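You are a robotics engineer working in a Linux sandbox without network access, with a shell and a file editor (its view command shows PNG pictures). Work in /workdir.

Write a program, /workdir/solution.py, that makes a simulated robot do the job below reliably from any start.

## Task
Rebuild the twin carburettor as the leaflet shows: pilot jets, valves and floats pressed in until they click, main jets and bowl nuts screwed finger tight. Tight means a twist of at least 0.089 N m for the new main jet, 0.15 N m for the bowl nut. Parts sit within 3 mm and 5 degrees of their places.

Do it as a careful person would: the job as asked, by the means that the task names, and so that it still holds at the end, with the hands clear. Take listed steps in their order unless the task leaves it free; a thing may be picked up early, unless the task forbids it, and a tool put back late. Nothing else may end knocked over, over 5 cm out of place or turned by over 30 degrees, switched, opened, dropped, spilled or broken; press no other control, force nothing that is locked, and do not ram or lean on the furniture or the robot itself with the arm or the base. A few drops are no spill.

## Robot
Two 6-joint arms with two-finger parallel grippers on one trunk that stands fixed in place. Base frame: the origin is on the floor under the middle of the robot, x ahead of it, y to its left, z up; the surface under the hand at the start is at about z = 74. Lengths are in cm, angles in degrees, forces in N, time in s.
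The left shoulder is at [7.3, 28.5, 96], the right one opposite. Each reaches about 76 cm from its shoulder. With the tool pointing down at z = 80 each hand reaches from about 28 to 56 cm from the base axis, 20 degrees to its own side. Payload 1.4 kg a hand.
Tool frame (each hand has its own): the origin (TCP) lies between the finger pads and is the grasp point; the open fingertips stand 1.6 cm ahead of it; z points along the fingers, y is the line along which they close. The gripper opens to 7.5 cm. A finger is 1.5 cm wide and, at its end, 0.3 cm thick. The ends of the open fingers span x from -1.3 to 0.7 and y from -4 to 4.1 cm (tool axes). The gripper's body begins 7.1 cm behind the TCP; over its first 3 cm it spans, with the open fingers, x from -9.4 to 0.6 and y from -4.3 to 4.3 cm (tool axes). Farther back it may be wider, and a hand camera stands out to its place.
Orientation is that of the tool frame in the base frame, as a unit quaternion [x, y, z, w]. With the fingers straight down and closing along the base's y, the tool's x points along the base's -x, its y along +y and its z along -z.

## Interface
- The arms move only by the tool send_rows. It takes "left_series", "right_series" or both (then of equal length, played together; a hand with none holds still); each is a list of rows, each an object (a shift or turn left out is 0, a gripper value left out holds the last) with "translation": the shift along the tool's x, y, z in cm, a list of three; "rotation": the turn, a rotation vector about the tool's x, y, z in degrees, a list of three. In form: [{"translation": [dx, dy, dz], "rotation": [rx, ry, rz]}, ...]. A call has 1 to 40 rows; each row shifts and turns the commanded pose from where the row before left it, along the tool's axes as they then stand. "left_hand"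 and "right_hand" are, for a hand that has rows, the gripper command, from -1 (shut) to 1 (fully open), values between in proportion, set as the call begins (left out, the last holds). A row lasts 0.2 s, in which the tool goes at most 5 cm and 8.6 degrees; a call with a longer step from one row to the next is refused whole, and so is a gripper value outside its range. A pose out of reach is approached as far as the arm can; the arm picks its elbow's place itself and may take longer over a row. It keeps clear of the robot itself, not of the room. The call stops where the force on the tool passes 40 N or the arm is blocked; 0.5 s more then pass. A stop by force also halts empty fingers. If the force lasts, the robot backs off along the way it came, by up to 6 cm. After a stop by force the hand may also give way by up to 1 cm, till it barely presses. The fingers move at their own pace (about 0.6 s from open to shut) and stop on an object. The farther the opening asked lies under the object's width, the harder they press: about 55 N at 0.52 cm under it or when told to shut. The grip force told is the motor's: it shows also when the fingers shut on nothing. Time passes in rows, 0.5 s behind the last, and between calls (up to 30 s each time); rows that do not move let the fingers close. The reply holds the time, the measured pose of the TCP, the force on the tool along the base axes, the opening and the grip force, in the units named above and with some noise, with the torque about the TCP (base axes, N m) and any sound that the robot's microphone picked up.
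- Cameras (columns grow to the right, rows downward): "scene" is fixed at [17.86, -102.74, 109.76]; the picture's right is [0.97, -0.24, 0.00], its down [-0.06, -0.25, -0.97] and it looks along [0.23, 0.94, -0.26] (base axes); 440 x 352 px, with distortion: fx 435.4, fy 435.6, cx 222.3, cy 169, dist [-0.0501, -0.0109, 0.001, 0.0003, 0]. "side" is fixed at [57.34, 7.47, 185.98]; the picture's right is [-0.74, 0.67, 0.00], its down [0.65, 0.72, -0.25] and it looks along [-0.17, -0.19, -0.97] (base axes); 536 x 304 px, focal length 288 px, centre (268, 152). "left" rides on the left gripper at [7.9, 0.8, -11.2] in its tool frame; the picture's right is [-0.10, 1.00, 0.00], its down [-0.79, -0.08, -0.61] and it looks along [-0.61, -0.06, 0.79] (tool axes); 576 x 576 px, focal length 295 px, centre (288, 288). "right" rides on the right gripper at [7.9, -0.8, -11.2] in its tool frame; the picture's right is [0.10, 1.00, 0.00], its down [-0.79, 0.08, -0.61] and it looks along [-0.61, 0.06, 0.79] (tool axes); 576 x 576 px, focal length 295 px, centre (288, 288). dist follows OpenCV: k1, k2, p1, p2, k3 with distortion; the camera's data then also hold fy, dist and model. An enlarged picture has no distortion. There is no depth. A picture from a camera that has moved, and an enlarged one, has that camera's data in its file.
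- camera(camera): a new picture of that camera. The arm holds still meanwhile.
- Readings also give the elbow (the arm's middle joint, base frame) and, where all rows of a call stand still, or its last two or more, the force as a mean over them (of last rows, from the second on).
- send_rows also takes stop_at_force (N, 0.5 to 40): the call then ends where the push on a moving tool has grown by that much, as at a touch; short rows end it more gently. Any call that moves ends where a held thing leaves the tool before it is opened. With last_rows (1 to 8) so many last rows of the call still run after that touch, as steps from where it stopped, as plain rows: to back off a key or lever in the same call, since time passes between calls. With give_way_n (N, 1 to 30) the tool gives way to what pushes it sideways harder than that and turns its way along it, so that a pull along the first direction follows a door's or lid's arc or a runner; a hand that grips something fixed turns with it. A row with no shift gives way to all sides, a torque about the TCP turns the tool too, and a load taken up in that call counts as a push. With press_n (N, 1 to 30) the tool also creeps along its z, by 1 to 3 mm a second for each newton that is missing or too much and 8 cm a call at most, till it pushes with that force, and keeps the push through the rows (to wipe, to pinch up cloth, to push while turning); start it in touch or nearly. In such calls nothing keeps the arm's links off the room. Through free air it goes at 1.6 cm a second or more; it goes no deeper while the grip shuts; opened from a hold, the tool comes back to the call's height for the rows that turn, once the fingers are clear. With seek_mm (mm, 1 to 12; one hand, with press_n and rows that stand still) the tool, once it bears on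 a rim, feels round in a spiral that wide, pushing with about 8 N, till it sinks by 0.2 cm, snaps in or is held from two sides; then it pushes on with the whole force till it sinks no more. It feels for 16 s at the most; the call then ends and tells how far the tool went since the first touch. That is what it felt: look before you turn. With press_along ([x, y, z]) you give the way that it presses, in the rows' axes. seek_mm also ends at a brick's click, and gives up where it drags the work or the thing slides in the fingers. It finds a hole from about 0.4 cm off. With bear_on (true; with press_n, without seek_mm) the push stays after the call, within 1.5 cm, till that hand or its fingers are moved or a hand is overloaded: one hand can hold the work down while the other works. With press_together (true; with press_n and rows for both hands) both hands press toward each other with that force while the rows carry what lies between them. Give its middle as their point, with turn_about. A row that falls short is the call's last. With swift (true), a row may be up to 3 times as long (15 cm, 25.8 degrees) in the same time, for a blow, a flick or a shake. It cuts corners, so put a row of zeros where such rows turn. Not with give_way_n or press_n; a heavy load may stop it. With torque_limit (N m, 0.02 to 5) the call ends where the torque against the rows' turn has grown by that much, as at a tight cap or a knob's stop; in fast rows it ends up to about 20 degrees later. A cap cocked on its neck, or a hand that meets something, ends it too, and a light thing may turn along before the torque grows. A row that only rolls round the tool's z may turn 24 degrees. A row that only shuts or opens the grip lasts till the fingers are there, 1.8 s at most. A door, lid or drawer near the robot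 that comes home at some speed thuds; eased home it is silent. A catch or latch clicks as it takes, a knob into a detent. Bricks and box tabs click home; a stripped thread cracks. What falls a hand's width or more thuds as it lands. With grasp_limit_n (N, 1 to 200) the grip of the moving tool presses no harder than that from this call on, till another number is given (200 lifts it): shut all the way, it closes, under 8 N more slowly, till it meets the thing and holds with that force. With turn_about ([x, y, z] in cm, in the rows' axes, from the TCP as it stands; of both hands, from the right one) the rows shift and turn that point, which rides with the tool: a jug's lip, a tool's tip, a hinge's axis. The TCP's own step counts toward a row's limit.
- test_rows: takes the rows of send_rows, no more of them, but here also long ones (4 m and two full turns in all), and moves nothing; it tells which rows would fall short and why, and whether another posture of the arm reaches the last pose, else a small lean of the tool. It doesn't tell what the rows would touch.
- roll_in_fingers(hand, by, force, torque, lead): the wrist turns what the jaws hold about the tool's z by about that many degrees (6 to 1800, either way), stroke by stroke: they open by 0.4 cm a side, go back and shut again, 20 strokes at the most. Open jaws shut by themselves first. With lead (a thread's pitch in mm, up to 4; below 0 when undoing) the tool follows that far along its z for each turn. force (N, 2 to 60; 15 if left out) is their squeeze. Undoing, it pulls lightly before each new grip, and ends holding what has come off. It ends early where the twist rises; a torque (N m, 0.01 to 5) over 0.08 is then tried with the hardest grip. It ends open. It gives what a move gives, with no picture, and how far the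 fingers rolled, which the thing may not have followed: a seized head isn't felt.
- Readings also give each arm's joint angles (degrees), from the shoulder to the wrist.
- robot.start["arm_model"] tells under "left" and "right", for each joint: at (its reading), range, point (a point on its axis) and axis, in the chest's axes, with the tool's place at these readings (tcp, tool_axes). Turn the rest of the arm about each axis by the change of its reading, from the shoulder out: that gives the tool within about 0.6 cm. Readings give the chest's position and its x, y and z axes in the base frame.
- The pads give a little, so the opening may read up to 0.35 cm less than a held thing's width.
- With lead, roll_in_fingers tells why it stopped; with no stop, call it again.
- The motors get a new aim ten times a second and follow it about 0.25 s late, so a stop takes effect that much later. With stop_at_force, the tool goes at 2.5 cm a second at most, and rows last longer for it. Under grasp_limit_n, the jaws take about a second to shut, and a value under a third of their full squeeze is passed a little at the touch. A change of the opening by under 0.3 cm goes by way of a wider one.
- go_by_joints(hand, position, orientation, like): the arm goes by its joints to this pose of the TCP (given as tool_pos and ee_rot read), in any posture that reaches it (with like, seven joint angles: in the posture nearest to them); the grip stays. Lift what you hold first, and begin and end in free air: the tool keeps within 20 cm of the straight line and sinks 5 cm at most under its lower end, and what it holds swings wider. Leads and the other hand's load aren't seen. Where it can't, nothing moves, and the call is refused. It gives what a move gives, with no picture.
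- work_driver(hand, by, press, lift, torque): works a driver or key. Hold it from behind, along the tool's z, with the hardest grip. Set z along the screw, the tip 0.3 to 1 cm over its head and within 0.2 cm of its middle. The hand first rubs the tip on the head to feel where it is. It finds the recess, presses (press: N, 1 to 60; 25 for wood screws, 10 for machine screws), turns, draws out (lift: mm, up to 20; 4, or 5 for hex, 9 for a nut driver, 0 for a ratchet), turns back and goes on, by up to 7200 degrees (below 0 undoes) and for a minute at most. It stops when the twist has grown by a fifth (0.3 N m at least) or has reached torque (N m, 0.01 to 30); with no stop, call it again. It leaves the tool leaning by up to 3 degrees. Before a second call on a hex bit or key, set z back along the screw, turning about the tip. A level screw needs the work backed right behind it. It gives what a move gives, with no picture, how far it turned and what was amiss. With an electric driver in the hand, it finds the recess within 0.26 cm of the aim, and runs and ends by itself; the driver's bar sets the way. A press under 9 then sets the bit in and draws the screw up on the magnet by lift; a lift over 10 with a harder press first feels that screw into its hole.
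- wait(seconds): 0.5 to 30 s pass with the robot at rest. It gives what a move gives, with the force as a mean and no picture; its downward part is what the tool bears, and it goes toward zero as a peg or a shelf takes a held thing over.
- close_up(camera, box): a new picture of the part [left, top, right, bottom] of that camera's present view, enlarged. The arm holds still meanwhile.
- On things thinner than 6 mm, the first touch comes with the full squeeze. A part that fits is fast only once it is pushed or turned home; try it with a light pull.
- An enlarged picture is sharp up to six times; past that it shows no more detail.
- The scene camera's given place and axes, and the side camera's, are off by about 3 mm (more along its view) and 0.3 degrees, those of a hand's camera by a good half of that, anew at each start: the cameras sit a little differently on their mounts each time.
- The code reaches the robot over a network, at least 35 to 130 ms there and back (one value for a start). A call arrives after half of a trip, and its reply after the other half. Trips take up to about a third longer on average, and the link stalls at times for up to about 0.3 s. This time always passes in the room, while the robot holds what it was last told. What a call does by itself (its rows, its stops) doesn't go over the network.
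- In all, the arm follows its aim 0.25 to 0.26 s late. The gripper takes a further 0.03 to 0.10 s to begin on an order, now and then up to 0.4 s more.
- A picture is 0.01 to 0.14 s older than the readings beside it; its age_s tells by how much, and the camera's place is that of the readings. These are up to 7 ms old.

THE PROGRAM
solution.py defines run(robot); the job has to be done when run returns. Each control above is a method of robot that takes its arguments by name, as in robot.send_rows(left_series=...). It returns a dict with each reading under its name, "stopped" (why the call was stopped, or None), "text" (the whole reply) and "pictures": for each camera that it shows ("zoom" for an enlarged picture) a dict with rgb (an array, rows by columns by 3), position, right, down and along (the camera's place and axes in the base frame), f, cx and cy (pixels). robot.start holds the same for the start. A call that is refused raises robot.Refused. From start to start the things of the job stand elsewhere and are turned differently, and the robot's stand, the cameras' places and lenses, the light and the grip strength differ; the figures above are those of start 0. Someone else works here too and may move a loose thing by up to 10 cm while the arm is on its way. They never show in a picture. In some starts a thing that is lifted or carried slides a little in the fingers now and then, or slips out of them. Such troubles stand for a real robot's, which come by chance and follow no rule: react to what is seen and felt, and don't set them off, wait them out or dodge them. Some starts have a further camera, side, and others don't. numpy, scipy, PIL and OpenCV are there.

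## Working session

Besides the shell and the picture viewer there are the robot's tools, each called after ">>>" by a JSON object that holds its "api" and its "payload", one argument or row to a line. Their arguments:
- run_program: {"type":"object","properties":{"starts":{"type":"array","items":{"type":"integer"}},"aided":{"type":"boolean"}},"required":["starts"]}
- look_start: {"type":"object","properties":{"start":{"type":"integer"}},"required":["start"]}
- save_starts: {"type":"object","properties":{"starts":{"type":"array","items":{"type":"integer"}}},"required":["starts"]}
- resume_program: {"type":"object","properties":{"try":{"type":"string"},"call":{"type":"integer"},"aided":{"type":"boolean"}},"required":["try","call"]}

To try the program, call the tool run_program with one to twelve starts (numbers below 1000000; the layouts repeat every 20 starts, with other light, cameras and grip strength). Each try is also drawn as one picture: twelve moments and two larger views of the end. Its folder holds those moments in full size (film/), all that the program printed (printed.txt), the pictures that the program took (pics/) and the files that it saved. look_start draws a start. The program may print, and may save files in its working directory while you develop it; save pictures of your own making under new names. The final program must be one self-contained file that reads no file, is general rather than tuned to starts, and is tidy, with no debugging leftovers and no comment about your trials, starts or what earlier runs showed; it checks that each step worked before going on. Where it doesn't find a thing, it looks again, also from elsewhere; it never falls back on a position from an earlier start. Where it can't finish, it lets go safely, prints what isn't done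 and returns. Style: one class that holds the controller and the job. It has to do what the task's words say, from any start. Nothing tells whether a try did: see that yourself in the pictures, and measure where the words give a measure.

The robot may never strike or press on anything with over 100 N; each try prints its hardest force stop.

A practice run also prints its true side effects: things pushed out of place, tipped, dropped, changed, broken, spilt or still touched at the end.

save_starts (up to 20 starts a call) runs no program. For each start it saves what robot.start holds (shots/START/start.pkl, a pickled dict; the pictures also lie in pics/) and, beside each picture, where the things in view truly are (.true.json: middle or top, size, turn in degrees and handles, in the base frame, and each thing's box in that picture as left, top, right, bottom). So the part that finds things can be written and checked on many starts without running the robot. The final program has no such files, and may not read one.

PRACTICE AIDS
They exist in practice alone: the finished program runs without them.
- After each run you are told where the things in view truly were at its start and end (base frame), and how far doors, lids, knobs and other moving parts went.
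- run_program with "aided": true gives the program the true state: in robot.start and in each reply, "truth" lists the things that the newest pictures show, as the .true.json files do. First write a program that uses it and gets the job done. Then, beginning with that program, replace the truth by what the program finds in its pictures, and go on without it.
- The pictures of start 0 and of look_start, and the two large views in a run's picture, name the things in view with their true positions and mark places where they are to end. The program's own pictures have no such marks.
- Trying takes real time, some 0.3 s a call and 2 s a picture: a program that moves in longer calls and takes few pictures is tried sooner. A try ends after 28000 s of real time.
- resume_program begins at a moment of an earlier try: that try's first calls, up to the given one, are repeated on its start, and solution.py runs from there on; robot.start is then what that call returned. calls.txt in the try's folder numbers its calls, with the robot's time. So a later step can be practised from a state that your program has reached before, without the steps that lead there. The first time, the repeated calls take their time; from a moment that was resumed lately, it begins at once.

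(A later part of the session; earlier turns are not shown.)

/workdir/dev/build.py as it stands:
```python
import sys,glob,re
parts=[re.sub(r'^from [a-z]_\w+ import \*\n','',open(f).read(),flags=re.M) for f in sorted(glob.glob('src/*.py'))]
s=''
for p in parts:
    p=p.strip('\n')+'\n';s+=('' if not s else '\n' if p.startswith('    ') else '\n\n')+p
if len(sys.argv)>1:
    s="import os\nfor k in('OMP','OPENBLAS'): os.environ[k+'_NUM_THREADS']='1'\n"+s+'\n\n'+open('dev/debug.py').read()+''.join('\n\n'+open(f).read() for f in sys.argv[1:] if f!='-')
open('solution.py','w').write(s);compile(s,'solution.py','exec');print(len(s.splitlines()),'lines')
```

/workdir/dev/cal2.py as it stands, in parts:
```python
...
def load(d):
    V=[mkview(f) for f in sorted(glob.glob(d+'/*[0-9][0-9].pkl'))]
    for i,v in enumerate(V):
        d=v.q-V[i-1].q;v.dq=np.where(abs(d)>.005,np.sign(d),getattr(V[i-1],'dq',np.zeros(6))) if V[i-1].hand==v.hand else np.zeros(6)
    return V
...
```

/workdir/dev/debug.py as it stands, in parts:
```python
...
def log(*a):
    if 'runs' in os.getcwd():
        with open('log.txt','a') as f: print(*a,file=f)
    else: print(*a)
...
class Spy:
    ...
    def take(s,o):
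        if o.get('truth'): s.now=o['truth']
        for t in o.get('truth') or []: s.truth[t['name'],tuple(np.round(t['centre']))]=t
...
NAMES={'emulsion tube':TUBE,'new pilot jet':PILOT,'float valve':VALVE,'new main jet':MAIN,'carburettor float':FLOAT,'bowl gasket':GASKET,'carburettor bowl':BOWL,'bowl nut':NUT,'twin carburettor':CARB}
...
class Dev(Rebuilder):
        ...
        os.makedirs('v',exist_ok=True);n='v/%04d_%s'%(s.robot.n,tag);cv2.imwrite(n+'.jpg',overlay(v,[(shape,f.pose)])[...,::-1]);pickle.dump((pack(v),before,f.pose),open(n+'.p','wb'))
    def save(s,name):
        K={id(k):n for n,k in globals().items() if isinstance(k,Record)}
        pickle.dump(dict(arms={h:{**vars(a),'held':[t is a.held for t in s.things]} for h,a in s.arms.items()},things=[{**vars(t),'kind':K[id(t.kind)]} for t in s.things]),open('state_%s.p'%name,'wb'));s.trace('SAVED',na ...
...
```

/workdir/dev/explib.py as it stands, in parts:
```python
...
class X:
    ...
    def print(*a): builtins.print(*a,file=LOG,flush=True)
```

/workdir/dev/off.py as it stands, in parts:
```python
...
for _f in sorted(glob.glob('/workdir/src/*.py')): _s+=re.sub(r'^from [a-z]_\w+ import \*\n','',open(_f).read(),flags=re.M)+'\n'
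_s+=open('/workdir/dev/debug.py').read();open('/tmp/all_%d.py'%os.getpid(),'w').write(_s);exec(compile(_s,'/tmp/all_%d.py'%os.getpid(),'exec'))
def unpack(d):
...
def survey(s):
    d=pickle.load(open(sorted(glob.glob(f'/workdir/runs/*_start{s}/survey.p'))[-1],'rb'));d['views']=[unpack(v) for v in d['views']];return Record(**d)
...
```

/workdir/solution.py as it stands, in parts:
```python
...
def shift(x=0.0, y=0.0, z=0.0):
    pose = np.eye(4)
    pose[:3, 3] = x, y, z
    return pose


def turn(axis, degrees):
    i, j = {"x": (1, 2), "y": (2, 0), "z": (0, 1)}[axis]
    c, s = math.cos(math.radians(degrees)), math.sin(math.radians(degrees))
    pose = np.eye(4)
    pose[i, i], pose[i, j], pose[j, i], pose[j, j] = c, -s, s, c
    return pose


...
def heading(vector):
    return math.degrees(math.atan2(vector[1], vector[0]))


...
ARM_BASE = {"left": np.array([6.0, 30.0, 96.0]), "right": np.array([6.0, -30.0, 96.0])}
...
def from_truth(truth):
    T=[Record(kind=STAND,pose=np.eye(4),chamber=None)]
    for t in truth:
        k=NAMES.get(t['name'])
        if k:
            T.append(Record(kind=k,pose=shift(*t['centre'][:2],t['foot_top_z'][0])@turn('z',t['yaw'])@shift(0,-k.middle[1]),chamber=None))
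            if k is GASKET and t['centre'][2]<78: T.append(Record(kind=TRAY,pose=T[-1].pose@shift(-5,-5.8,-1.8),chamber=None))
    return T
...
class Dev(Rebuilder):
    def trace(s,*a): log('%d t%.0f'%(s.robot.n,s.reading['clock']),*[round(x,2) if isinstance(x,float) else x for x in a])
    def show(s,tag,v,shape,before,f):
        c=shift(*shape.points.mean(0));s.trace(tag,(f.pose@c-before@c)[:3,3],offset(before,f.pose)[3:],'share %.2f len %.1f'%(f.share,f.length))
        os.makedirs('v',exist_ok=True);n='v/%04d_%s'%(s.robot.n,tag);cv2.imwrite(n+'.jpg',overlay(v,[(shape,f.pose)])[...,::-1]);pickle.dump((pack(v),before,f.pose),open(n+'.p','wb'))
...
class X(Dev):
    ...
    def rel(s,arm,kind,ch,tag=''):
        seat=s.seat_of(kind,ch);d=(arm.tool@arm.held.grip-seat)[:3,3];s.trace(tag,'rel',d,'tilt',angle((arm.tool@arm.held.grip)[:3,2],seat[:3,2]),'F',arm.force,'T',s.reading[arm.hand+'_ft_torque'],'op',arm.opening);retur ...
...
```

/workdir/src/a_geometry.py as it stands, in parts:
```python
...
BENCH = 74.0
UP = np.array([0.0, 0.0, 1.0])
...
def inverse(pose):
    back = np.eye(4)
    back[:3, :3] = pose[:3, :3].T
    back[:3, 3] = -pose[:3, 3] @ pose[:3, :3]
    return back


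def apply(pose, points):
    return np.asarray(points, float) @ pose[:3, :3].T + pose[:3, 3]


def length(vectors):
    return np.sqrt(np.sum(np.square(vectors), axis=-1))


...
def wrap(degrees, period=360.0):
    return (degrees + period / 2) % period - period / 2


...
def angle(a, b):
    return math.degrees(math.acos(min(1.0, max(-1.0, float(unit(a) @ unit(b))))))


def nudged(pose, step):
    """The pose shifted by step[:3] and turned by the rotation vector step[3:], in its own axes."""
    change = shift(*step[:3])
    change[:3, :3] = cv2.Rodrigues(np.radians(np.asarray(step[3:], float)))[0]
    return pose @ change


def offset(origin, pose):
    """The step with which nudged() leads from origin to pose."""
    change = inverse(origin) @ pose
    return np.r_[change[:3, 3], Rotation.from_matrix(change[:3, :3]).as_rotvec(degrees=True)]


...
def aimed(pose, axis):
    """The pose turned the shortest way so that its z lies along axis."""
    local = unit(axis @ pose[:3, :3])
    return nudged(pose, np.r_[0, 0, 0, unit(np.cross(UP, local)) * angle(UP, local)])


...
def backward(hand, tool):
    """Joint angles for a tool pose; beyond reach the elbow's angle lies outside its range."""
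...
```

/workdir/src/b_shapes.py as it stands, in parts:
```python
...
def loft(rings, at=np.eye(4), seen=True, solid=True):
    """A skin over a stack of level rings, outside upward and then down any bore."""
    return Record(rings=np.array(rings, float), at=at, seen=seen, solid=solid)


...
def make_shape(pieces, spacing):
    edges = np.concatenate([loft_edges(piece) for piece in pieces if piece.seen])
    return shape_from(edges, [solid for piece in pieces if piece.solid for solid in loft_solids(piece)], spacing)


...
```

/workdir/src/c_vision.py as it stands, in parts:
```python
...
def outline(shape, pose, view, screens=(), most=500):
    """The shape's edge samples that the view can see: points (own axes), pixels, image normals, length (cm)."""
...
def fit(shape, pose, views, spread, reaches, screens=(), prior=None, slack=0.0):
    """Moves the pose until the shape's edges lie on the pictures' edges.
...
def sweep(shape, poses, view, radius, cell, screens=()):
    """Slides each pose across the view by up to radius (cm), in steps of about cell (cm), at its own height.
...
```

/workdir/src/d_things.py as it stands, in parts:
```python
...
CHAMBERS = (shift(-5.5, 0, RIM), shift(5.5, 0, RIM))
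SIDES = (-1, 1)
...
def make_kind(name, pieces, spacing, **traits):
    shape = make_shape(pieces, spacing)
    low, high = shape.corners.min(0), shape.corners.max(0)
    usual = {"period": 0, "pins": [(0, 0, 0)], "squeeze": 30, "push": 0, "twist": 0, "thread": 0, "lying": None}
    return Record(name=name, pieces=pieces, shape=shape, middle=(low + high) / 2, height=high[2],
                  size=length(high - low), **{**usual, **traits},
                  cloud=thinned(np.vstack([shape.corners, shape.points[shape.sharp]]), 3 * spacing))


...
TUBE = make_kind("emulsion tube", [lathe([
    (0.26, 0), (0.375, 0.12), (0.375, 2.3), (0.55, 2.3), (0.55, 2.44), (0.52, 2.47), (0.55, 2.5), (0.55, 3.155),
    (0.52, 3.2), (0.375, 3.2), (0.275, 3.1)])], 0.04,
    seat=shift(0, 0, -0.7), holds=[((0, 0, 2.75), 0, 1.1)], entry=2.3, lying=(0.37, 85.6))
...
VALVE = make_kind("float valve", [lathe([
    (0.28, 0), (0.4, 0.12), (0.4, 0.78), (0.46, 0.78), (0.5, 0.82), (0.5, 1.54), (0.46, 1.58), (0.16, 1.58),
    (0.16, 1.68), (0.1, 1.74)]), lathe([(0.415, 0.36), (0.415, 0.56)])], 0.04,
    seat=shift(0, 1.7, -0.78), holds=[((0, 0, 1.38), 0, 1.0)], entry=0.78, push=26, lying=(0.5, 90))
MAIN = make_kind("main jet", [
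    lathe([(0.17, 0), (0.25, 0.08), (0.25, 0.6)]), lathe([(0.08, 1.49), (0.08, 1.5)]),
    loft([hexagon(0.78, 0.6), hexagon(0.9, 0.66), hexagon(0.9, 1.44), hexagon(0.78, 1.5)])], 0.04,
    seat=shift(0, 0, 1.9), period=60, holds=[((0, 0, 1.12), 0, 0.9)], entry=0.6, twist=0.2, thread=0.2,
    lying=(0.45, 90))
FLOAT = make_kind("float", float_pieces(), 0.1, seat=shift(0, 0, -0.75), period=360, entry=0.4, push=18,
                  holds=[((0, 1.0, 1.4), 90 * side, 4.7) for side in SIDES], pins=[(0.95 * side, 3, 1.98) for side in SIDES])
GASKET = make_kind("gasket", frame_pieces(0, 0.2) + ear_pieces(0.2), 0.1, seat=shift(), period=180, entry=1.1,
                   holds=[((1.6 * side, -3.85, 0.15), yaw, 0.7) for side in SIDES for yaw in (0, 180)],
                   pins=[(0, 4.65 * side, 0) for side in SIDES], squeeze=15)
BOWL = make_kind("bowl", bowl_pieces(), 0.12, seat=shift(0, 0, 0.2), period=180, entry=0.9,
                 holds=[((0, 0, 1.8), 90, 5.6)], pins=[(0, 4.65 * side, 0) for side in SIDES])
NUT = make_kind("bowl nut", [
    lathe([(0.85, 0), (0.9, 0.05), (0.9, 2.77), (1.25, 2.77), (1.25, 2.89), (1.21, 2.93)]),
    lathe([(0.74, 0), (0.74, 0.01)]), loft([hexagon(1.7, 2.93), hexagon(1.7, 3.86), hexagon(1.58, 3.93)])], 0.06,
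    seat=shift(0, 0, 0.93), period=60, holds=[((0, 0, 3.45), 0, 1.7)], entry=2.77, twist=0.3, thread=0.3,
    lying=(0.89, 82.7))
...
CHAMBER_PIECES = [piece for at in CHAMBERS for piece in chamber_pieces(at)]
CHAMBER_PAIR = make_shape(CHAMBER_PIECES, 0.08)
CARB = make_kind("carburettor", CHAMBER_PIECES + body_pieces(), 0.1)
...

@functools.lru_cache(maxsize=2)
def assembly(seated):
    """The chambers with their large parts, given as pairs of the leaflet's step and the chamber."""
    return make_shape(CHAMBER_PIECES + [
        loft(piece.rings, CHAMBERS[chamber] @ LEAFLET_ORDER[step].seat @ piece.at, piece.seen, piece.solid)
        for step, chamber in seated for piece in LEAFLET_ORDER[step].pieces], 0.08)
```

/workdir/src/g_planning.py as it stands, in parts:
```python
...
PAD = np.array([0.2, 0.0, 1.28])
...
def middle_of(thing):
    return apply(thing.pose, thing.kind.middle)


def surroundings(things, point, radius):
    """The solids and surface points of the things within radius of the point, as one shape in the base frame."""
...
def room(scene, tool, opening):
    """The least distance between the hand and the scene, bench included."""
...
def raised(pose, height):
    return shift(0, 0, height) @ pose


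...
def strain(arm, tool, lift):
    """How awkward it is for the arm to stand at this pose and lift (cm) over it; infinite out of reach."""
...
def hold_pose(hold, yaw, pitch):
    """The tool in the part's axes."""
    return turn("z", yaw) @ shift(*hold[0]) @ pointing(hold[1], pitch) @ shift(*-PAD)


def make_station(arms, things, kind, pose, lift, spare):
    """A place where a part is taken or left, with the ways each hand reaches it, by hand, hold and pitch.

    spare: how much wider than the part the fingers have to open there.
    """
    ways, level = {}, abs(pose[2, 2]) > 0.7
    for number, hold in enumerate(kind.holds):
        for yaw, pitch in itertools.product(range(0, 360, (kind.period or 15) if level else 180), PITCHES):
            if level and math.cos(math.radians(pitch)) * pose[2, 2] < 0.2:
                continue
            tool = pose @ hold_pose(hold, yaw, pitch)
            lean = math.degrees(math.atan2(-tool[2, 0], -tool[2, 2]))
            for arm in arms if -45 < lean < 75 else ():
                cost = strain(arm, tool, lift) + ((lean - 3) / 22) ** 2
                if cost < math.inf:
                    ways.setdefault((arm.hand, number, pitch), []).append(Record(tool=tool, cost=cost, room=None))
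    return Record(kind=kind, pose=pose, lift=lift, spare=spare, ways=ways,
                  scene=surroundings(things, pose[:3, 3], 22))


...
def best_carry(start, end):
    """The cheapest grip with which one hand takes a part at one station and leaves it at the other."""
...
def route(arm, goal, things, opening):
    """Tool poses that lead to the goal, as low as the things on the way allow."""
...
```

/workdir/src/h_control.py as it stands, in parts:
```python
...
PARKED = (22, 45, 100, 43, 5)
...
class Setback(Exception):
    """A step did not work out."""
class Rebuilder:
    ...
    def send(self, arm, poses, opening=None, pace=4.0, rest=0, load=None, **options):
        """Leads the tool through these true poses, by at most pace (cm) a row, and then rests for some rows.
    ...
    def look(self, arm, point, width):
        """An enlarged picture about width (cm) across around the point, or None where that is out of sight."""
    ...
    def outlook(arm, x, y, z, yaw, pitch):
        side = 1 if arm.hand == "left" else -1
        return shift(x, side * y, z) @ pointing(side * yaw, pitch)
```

View /workdir/pics/m.jpg

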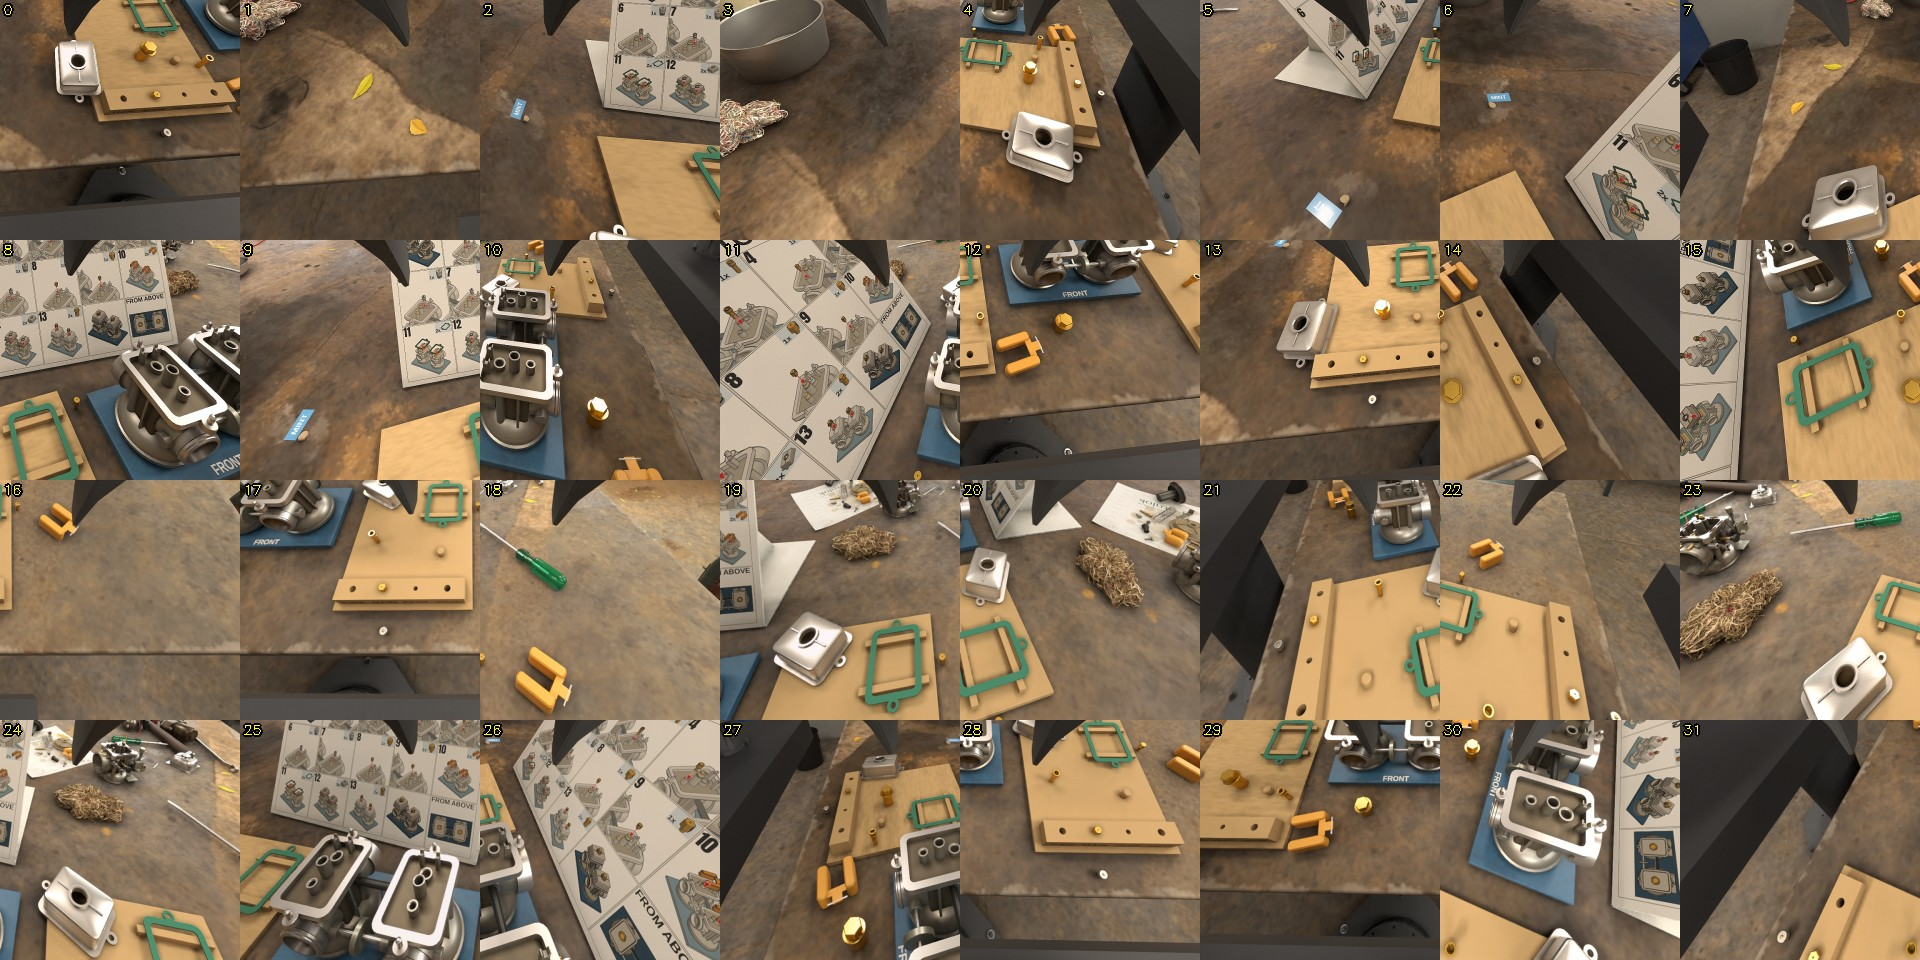

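```bash
cd /workdir
python - <<'E'
import re
p='dev/build.py';s=open(p).read()
s=s.replace("open('solution.py','w')","else: s=''.join(l for l in s.splitlines(True) if not re.match(r'\\s*(self\\.)?(trace|show|save)\\(',l))\nopen('solution.py','w')")
open(p,'w').write(s)
p='src/d_things.py';s=open(p).read()
s=s.replace("holds=[((1.6 * side, -3.85, 0.15), yaw, 0.7) for side in SIDES for yaw in (0, 180)],","holds=[((0, 0, 0.15), 90, 6.6)],").replace("squeeze=15","squeeze=6").replace("period=360, entry=0.4","period=360, entry=0.75")
open(p,'w').write(s)
p='src/g_planning.py';s=open(p).read()
s=s.replace("(kind.period or 15)","(kind.period or 10)")
s+='''

def spun(pose, about, degrees):
    """The pose turned about the vertical through the origin of about."""
    return shift(*about[:3, 3]) @ turn("z", degrees) @ shift(*-about[:3, 3]) @ pose


def spin_range(arm, tool, about, way, scene, opening):
    """How far (degrees) the tool can be spun that way round."""
    for degrees in range(5, 200, 5):
        pose = spun(tool, about, way * degrees)
        if strain(arm, pose, 0.5) > 2.2 or degrees % 15 == 0 and room(scene, pose, opening) < 0:
            return degrees - 5
    return degrees


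def best_strokes(arms, things, kind, pose):
    """The hand and the pose from which it can give a screwed part its longest strokes."""
    scene, best = surroundings(things, pose[:3, 3], 25), Record(worth=-math.inf)
    for arm, pitch in itertools.product(arms, range(0, 55, 5)):
        outward = heading(pose[:3, 3] - ARM_BASE[arm.hand]) - heading(pose[:3, 0])
        tool = pose @ hold_pose(kind.holds[0], outward, pitch)
        if strain(arm, tool, 2) < 2.2:
            back, forth = (spin_range(arm, tool, pose, way, scene, kind.holds[0][2] + 1.4) for way in (1, -1))
            worth = min(back + forth, (back + forth) // 60 * 60 + 15, 195) - 1.5 * pitch
            if back + forth >= 60 and worth > best.worth:
                best = Record(worth=worth, hand=arm.hand, tool=spun(tool, pose, back - (back + outward) % 60),
                              span=back + forth, pitch=pitch)
    return best
'''
open(p,'w').write(s)
E
cat > /tmp/a.py <<'E'
exec(open('/workdir/dev/off.py').read())
for s in range(20):
    d=pickle.load(open(sorted(glob.glob(f'/workdir/runs/*_start{s}/survey.p'))[-1],'rb'))
    tr=d['truth'];T=from_truth(tr.values() if isinstance(tr,dict) else tr);C=[t for t in T if t.kind is CARB][0]
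    arms=[Record(**a) if isinstance(a,dict) else a for a in d['arms'].values()]
    t0=time.time()
    R=[best_strokes(arms,T,k,C.pose@CHAMBERS[c]@k.seat) for k in(MAIN,NUT) for c in(0,1)]
    print(s,C.pose[:2,3],round(heading(C.pose[:3,0])),[(r.hand[0],r.span,r.pitch) if r.worth>-1e9 else None for r in R],round(time.time()-t0,1))
E
python /tmp/a.py
```

```text
0 [ 49.3  -12.42] -84 [('r', 180, 10), ('r', 230, 5), ('r', 140, 10), ('r', 230, 5)] 0.4
1 [47.99 -1.61] -98 [('l', 150, 15), ('r', 225, 10), ('l', 130, 15), ('r', 225, 10)] 0.4
2 [43.35 -6.21] 69 [('r', 240, 0), ('r', 190, 10), ('r', 240, 0), ('r', 160, 15)] 0.5
3 [ 54.79 -10.8 ] -97 [('r', 120, 35), ('r', 150, 15), ('r', 130, 45), ('r', 130, 15)] 0.2
4 [31.11 -5.56] -23 [('l', 235, 0), ('r', 235, 0), ('l', 235, 0), ('r', 235, 0)] 0.8
5 [48.29 -9.7 ] -83 [('r', 140, 10), ('r', 230, 5), ('r', 140, 15), ('r', 220, 10)] 0.4
6 [ 56.4  -11.53] -92 [('r', 130, 45), ('r', 140, 25), ('r', 120, 40), ('r', 130, 25)] 0.2
7 [41.8 -6. ] -90 [('r', 230, 5), ('r', 235, 0), ('l', 210, 10), ('r', 235, 0)] 0.6
8 [ 45.7  -10.07] -95 [('r', 225, 10), ('r', 235, 0), ('r', 205, 10), ('r', 235, 0)] 0.5
9 [39.84  2.6 ] -177 [('l', 170, 10), ('l', 235, 0), ('l', 130, 10), ('l', 235, 0)] 0.7
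10 [47.    0.51] -89 [('l', 225, 10), ('r', 195, 10), ('l', 225, 10), ('r', 150, 10)] 0.4
11 [ 44.2  -10.94] -86 [('r', 230, 5), ('r', 235, 0), ('r', 225, 10), ('r', 235, 0)] 0.5
12 [ 42.1  -14.34] -93 [('r', 235, 0), ('r', 240, 0), ('r', 230, 5), ('r', 240, 0)] 0.5
13 [43.   -0.77] -88 [('l', 230, 5), ('r', 230, 5), ('l', 230, 5), ('r', 230, 5)] 0.6
14 [49.12  3.91] 104 [('r', 135, 30), ('l', 225, 10), ('r', 130, 30), ('l', 210, 10)] 0.3
15 [45.9  -5.44] -86 [('l', 140, 15), ('r', 230, 5), ('r', 140, 15), ('r', 230, 5)] 0.5
16 [40.   -5.23] -85 [('l', 230, 5), ('r', 235, 0), ('l', 230, 5), ('r', 235, 0)] 0.6
17 [54.56  3.34] -109 [('l', 130, 40), ('r', 130, 40), ('l', 130, 45), ('r', 120, 35)] 0.2
18 [ 43.4  -10.86] -87 [('r', 230, 5), ('r', 235, 0), ('r', 230, 5), ('r', 235, 0)] 0.5
19 [47.07 -4.91] 52 [('r', 235, 0), ('r', 130, 30), ('r', 235, 5), ('r', 130, 35)] 0.4
```

```bash
cd /workdir && cat > src/i_handling.py <<'E'
    def others(self, *apart):
        return [thing for thing in self.things if not any(thing is one for one in apart)]

    def screens_near(self, point, *apart):
        return [(surroundings(self.others(*apart), point, 14), np.eye(4), -0.03)]

    def seat_of(self, kind, chamber):
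        return self.carb.pose @ CHAMBERS[chamber] @ kind.seat

    def locate(self, arm, part, radius):
        """Finds a resting part within radius of where it is thought to be."""
        kind, middle = part.kind, middle_of(part)
        view = self.look(arm, middle, kind.size + 2 * radius)
        screens = self.screens_near(middle, part)
        start = sweep(kind.shape, [part.pose], view, radius, 0.05, screens + view.screens) if view else None
        if not start:
            return False
        found = fit(kind.shape, start[0][1], [view], [0.3, 0.3, 0.1, 0.5, 0.5, 4 if kind.period else 0],
                    (0.2, 0.1, 0.05, 0.03), screens)
        self.show("locate", view, kind.shape, part.pose, found)
        if found.share < 0.45:
            return False
        part.pose = found.pose
        return True

    def locate_carb(self, arm, chamber, width):
        """Measures the carburettor's pose from the edges of its chambers and of the large parts on them."""
        middle = (self.carb.pose @ CHAMBERS[chamber])[:3, 3]
        view = self.look(arm, middle, width)
        large = [thing for thing in self.things if thing.chamber is not None and thing.kind.period > 60]
        shape = assembly(tuple((thing.kind.name, thing.chamber) for thing in large))
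        screens = self.screens_near(middle, self.carb, arm.held, *large)
        if arm.held:
            screens.append((arm.held.kind.shape, arm.tool @ arm.held.grip, 0.05))
        start = sweep(shape, [self.carb.pose], view, 0.8, 0.06, screens + view.screens)
        found = fit(shape, start[0][1], [view], [0.3, 0.3, 0.15, 0.3, 0.3, 0.5], (0.15, 0.08, 0.04), screens)
        self.show("carb", view, shape, self.carb.pose, found)
        if found.share < 0.35:
            raise Setback("the carburettor is not where it was")
        change = found.pose @ inverse(self.carb.pose)
        for thing in self.things:
            if thing is self.carb or thing.chamber is not None:
                thing.pose = change @ thing.pose

    def locate_held(self, arm):
        part = arm.held
        view = self.look(arm, apply(arm.tool @ part.grip, part.kind.middle), part.kind.size + 0.8)
        pose = view.tool @ part.grip
        screens = self.screens_near(pose[:3, 3], part)
        start = sweep(part.kind.shape, [pose], view, 0.4, 0.04, screens + view.screens)
        found = fit(part.kind.shape, start[0][1], [view], [0.15, 0.15, 0.12, 2, 2, 2 if part.kind.period else 0],
                    (0.15, 0.08, 0.04, 0.02), screens, prior=pose)
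        self.show("held", view, part.kind.shape, pose, found)
        if found.share < 0.4:
            raise Setback(f"the {part.kind.name} is not in the hand")
        part.grip = inverse(view.tool) @ found.pose

    # ------------------------------------------------------------ handling

    def travel(self, arm, goal, opening=None):
        widest = max(arm.opening, opening or 0)
        if not self.send(arm, route(arm, goal, self.others(arm.held), widest), opening, rest=2):
            raise Setback(f"the {arm.hand} arm was stopped on its way")

    def use(self, hand):
        """Parks the other arm."""
        for arm in self.arms.values():
            parked = self.outlook(arm, *PARKED)
            if arm.hand != hand and length(arm.tool[:3, 3] - parked[:3, 3]) > 6:
                self.travel(arm, parked)
        return self.arms.get(hand)

    def settle(self, arm, goal, tolerance=0.05, tries=5, depth=0.2):
        """Small moves until the pads or the held part's pins are within tolerance (cm) sideways and depth in height."""
        marks = apply(arm.held.grip, arm.held.kind.pins) if arm.held else PAD[None]
        for attempt in range(tries):
            errors = apply(goal, marks) - apply(arm.tool, marks)
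            if length(errors[:, :2]).max() < tolerance and abs(errors[:, 2]).max() < depth:
                return
            self.send(arm, [nudged(arm.tool, offset(arm.tool, goal) * (0.8 if attempt else 1))], pace=0.6)

    def set_fingers(self, arm, opening, force=30):
        self.send(arm, [], opening, rest=1, grasp_limit_n=force)

    def pick(self, part, carry):
        arm, hold = self.arms[carry.hand], inverse(part.pose) @ carry.take.tool
        opening = min(7.5, carry.width + carry.start.spare + float(np.clip(carry.take.room - 0.2, 0, 0.6)))
        self.travel(arm, raised(carry.take.tool, carry.start.lift), opening)
        if not self.locate(arm, part, 1.5):
            raise Setback(f"the {part.kind.name} is not where it was")
        self.settle(arm, raised(part.pose @ hold, carry.start.lift - 0.7), 0.15, depth=0.5)
        self.settle(arm, raised(part.pose @ hold, 0.2), 0.15, depth=0.3)
        if not self.locate(arm, part, 0.6):
            raise Setback(f"the {part.kind.name} is not where it was")
        self.settle(arm, part.pose @ hold, 0.06, depth=0.08)
        self.grasp(arm, part, hold, part.kind.squeeze)
        self.send(arm, [raised(arm.tool, carry.start.lift)], pace=0.8)

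    def grasp(self, arm, part, hold, force):
        part.grip = inverse(arm.tool) @ part.pose
        part.grip[1, 3] = inverse(hold)[1, 3]
        self.set_fingers(arm, 0, force)
        self.trace("shut", arm.opening, self.reading[arm.hand + "_gripper_force"], offset(inverse(hold), part.grip))
        arm.held = part

    def tool_for(self, arm, pose):
        """The tool pose that brings the held part to this pose, or to the nearest one that looks the same."""
        kind, now = arm.held.kind, arm.tool @ arm.held.grip
        twist = heading((inverse(pose) @ aimed(now, pose[:3, 2]))[:3, 0])
        if kind.period >= 180:
            twist -= wrap(twist, kind.period)
        return pose @ turn("z", twist) @ inverse(arm.held.grip)

    def plan(self, part, chamber):
        kind, arms, things = part.kind, self.arms.values(), self.others(part)
        start = make_station(arms, things, kind, part.pose, kind.height - kind.holds[0][0][2] + 2, 0.8)
        end = make_station(arms, things, kind, self.seat_of(kind, chamber), kind.entry + 1.2, 0.0)
        return best_carry(start, end)

    # ------------------------------------------------------------ fitting

    def over_seat(self, arm, chamber, height, aside=(0, 0)):
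        """The tool pose that holds the part that high over its seat, and aside (cm) ahead of and beside the hand."""
        along = turn("z", heading(arm.tool[:3, 1]) - 90)[:2, :2]
        return shift(*along @ aside, height) @ self.tool_for(arm, self.seat_of(arm.held.kind, chamber))

    def height_left(self, arm, chamber):
        kind = arm.held.kind
        return float((apply(arm.tool @ arm.held.grip, kind.pins) - apply(self.seat_of(kind, chamber), kind.pins))[:, 2].mean())

    def enter(self, arm, chamber):
        """Lowers the held part until it has entered its holes, trying a little aside where it stands on a rim."""
        kind = arm.held.kind
        for aside in ((0, 0), (0, 0), (-0.12, 0), (0.12, 0), (0, 0.12), (0, -0.12)):
            self.settle(arm, self.over_seat(arm, chamber, kind.entry + 0.5, aside), 0.12, 2)
            self.locate_carb(arm, chamber, kind.outlook)
            self.settle(arm, self.over_seat(arm, chamber, kind.entry + 0.25, aside), 0.05, 4)
            self.trace("hover", self.rel(arm, chamber))
            self.send(arm, [self.over_seat(arm, chamber, kind.entry - 0.15, aside)], pace=0.2)
            self.trace("down", self.rel(arm, chamber))
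            self.send(arm, [self.over_seat(arm, chamber, kind.entry - 0.3, aside)], pace=0.2, rest=2, load=(-2 * UP, 0))
            self.trace("bear", self.rel(arm, chamber))
            if self.height_left(arm, chamber) < kind.entry - kind.sink:
                return
            self.send(arm, [raised(arm.tool, 0.9)], pace=0.5)
            self.locate_held(arm)
        raise Setback(f"the {kind.name} does not go in")

    def press(self, arm, chamber):
        """Pushes harder and harder until the part clicks."""
        self.sounds = ""
        for force in range(4, arm.held.kind.push + 1, 3):
            self.send(arm, [self.over_seat(arm, chamber, 0)], pace=0.3, rest=3, load=(-force * UP, 0))
            self.trace("press", force, self.rel(arm, chamber))
            if self.sounds:
                break
        self.send(arm, [arm.tool], pace=0.6)
        return bool(self.sounds)

    def let_go(self, arm, spare, lift):
        part, tool = arm.held, arm.tool
        part.pose, arm.held = tool @ part.grip, None
        self.set_fingers(arm, part.kind.holds[0][2] + spare)
        if lift:
            self.send(arm, [raised(tool, lift)], pace=0.6, rest=1)
E
python - <<'E'
p='/workdir/src/d_things.py';s=open(p).read()
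s=s.replace('"thread": 0, "lying": None}','"thread": 0, "lying": None,\n             "sink": 0.4, "outlook": 8}')
s=s.replace("entry=0.78, push=26","entry=0.78, sink=-0.2, push=31").replace("entry=0.6, twist=0.2","entry=0.6, sink=0.25, twist=0.2")
s=s.replace("entry=0.75, push=18,","entry=0.75, sink=0.2, push=25, outlook=14,").replace("squeeze=6","squeeze=6, outlook=16").replace("period=180, entry=0.9,","period=180, entry=0.9, outlook=40,").replace("entry=2.77,","entry=2.77, outlook=16,")
i=s.index("@functools.lru_cache(maxsize=2)")
s=s[:i]+'''@functools.lru_cache(maxsize=2)
def assembly(seated):
    """The chambers with their large parts, given as pairs of a name and a chamber."""
    return make_shape(CHAMBER_PIECES + [
        loft(piece.rings, CHAMBERS[chamber] @ kind.seat @ piece.at, piece.seen, piece.solid)
        for kind in LEAFLET_ORDER for chamber in (0, 1) if (kind.name, chamber) in seated for piece in kind.pieces], 0.08)
'''
open(p,'w').write(s)
p='/workdir/dev/debug.py';s=open(p).read()
s=s.replace("    def save(s,name):","""    def rel(s,arm,ch):
        seat=s.seat_of(arm.held.kind,ch);P=arm.tool@arm.held.grip;h=heading(arm.tool[:3,1])-90
        return '%s h %.2f tilt %.1f F %s T %s op %.2f'%(turn('z',-h)[:2,:3]@(P-seat)[:3,3],s.height_left(arm,ch),angle(P[:3,2],seat[:3,2]),arm.force.round(1),s.reading[arm.hand+'_ft_torque'],arm.opening)
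    def where(s,kind):
        s.trace('truth',[(t['centre'],t['foot_top_z'],t['yaw'],t['tilt']) for t in s.robot.now if NAMES.get(t['name']) is kind])
    def save(s,name):""")
open(p,'w').write(s)
E
cat > dev/x_lib.py <<'E'
def yaw_of(T): return heading(T[:3,1])-90
def START(): return int(os.getcwd().split('start')[-1].split('_')[0])
class X(Dev):
    def begin(b):
        V=b.survey();b.things=from_truth(b.robot.truth.values());b.carb=C=[t for t in b.things if t.kind is CARB][0]
        F=[fit(CHAMBER_PAIR,sweep(CHAMBER_PAIR,[C.pose],v,3,.15,v.screens)[0][1],[v],[.5]*3+[.2,.2,2],[.4,.3,.2,.1,.05]) for v in V if outline(CHAMBER_PAIR,C.pose,v,v.screens).length>120]
        f=max(F,key=lambda f:f.share).pose;G=shift(*f[:2,3],BENCH)@turn('z',heading(f[:3,0]))@inverse(C.pose)
        for t in b.things[1:]: t.pose=G@t.pose
        b.save('survey')
    def fetch(s,kind,ch):
        t=time.process_time();opts=[(s.plan(p,ch),p) for p in s.things if p.kind is kind and p.chamber is None and (kind is not BOWL or p.pose[2,3]>74.5 or START() not in(7,))];carry,part=min(opts,key=lambda o:o[0].cost)
        s.trace('=====',kind.name,ch,[round(o[0].cost,1) for o in opts]);s.trace(carry.hand,'room',carry.take.room,carry.leave.room,'q',np.degrees(backward(carry.hand,carry.take.tool)).round(),np.degrees(backward(carry.hand,carry.leave.tool)).round(),'cpu',time.process_time()-t)
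        arm=s.use(carry.hand);s.pick(part,carry)
        s.travel(arm,raised(carry.leave.tool,carry.end.lift+(2.5 if kind in(BOWL,) else 0)));s.locate_held(arm);s.locate_carb(arm,ch,kind.outlook+3)
        return arm,part
    def leave(s,arm,part,ch,spare=.3):
        try: s.locate_held(arm)
        except (Setback,IndexError): pass
        s.trace('seen',s.rel(arm,ch));s.let_go(arm,spare,3.5)
        s.locate_carb(arm,ch,part.kind.outlook+3);s.locate(arm,part,.4);s.trace('SEATED',offset(s.seat_of(part.kind,ch),part.pose));s.where(part.kind);part.chamber=ch
    def put(s,kind,ch):
        arm,part=s.fetch(kind,ch);s.enter(arm,ch);s.save(kind.name[-4:].strip()+str(ch))
        if kind.push: s.press(arm,ch)
        else:
            s.send(arm,[s.over_seat(arm,ch,.25 if kind is GASKET else kind.thread)],pace=.25);s.trace('low',s.rel(arm,ch))
            if kind is not GASKET: s.send(arm,[s.over_seat(arm,ch,kind.thread)],pace=.25,rest=2,load=(-3*UP,0));s.trace('low',s.rel(arm,ch))
        if kind.twist: s.screwtest(arm,part,ch)
        s.send(arm,[arm.tool]);s.leave(arm,part,ch,.3 if kind.size<4 else .8)
    def screwtest(s,arm,part,ch):
        kind=part.kind;scene=surroundings(s.others(part),s.seat_of(kind,ch)[:3,3],25);total=0;fine=False
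        s.set_fingers(arm,0,12)
        for n in range(14):
            seat=s.seat_of(kind,ch);T0=s.over_seat(arm,ch,0);span=min(180,spin_range(arm,T0,seat,-1,scene,2));op=arm.opening;hit=False
            s.trace('STROKE',n,span,'total',total,s.rel(arm,ch));s.sounds=''
            if fine: s.save('tight%d'%ch)
            for a in (range(1,min(span,40)) if fine else range(5,span+1,5)):
                T=raised(spun(T0,seat,-a),s.height_left(arm,ch));s.send(arm,[T],load=(-2*UP,0),rest=2 if fine else 0)
                lag=wrap(yaw_of(arm.tool)-yaw_of(T));s.trace('turn',a,'lag %.2f'%lag,s.rel(arm,ch))
                if not fine and (lag>1.8 or arm.opening>op+.09) or s.sounds: hit=True;break
            total+=a if span else 0
            if fine: return
            fine=hit
            s.send(arm,[arm.tool]);hold=inverse(part.grip);s.let_go(arm,1.2,0);s.locate_carb(arm,ch,kind.outlook);s.locate(arm,part,.3);s.where(kind);s.trace('SEAT',offset(s.seat_of(kind,ch),part.pose))
            pitch=round(angle(arm.tool[:3,2],-UP));seat=s.seat_of(kind,ch)
            part.pose=raised(seat,np.clip(part.pose[2,3]-seat[2,3],0,.6))@turn('z',heading((inverse(seat)@part.pose)[:3,0]))
            y=round((yaw_of(arm.tool)-heading(part.pose[:3,0]))/60)*60;T=part.pose@hold_pose(kind.holds[0],y,pitch)
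            back=spin_range(arm,T,seat,1,scene,3)//60*60
            s.send(arm,[raised(spun(T,seat,a),.1) for a in range(0,back+1,6)]);hold=hold_pose(kind.holds[0],y+back,pitch)
            part.chamber=ch;s.locate_carb(arm,ch,kind.outlook);part.chamber=None;s.settle(arm,part.pose@hold,.08,3,.1);s.grasp(arm,part,hold,60 if fine else 12)
E
cat > dev/x5.py <<'E'
import traceback
def run(robot):
    s=X(Spy(robot));s.begin()
    seq={7:[(VALVE,0),(VALVE,1),(FLOAT,0),(FLOAT,1)],13:[(TUBE,0),(MAIN,0)],1:[(GASKET,0),(BOWL,0),(NUT,0)],18:[(VALVE,0),(FLOAT,0),(GASKET,0),(GASKET,1),(BOWL,1),(NUT,1)],5:[(FLOAT,1),(GASKET,1),(BOWL,1),(VALVE,0)],0:[(TUBE,1),(VALVE,1),(MAIN,1)]}[START()]
    if START()==18: GASKET.squeeze=15
    for k,c in seq:
        try: s.put(k,c)
        except Exception:
            log(traceback.format_exc())
            if any(a.held for a in s.arms.values()): return
E
sed -i 's/kind in(BOWL,)/kind is BOWL/' dev/x_lib.py; python dev/build.py dev/x_lib.py dev/x5.py
```

```text
1280 lines
```

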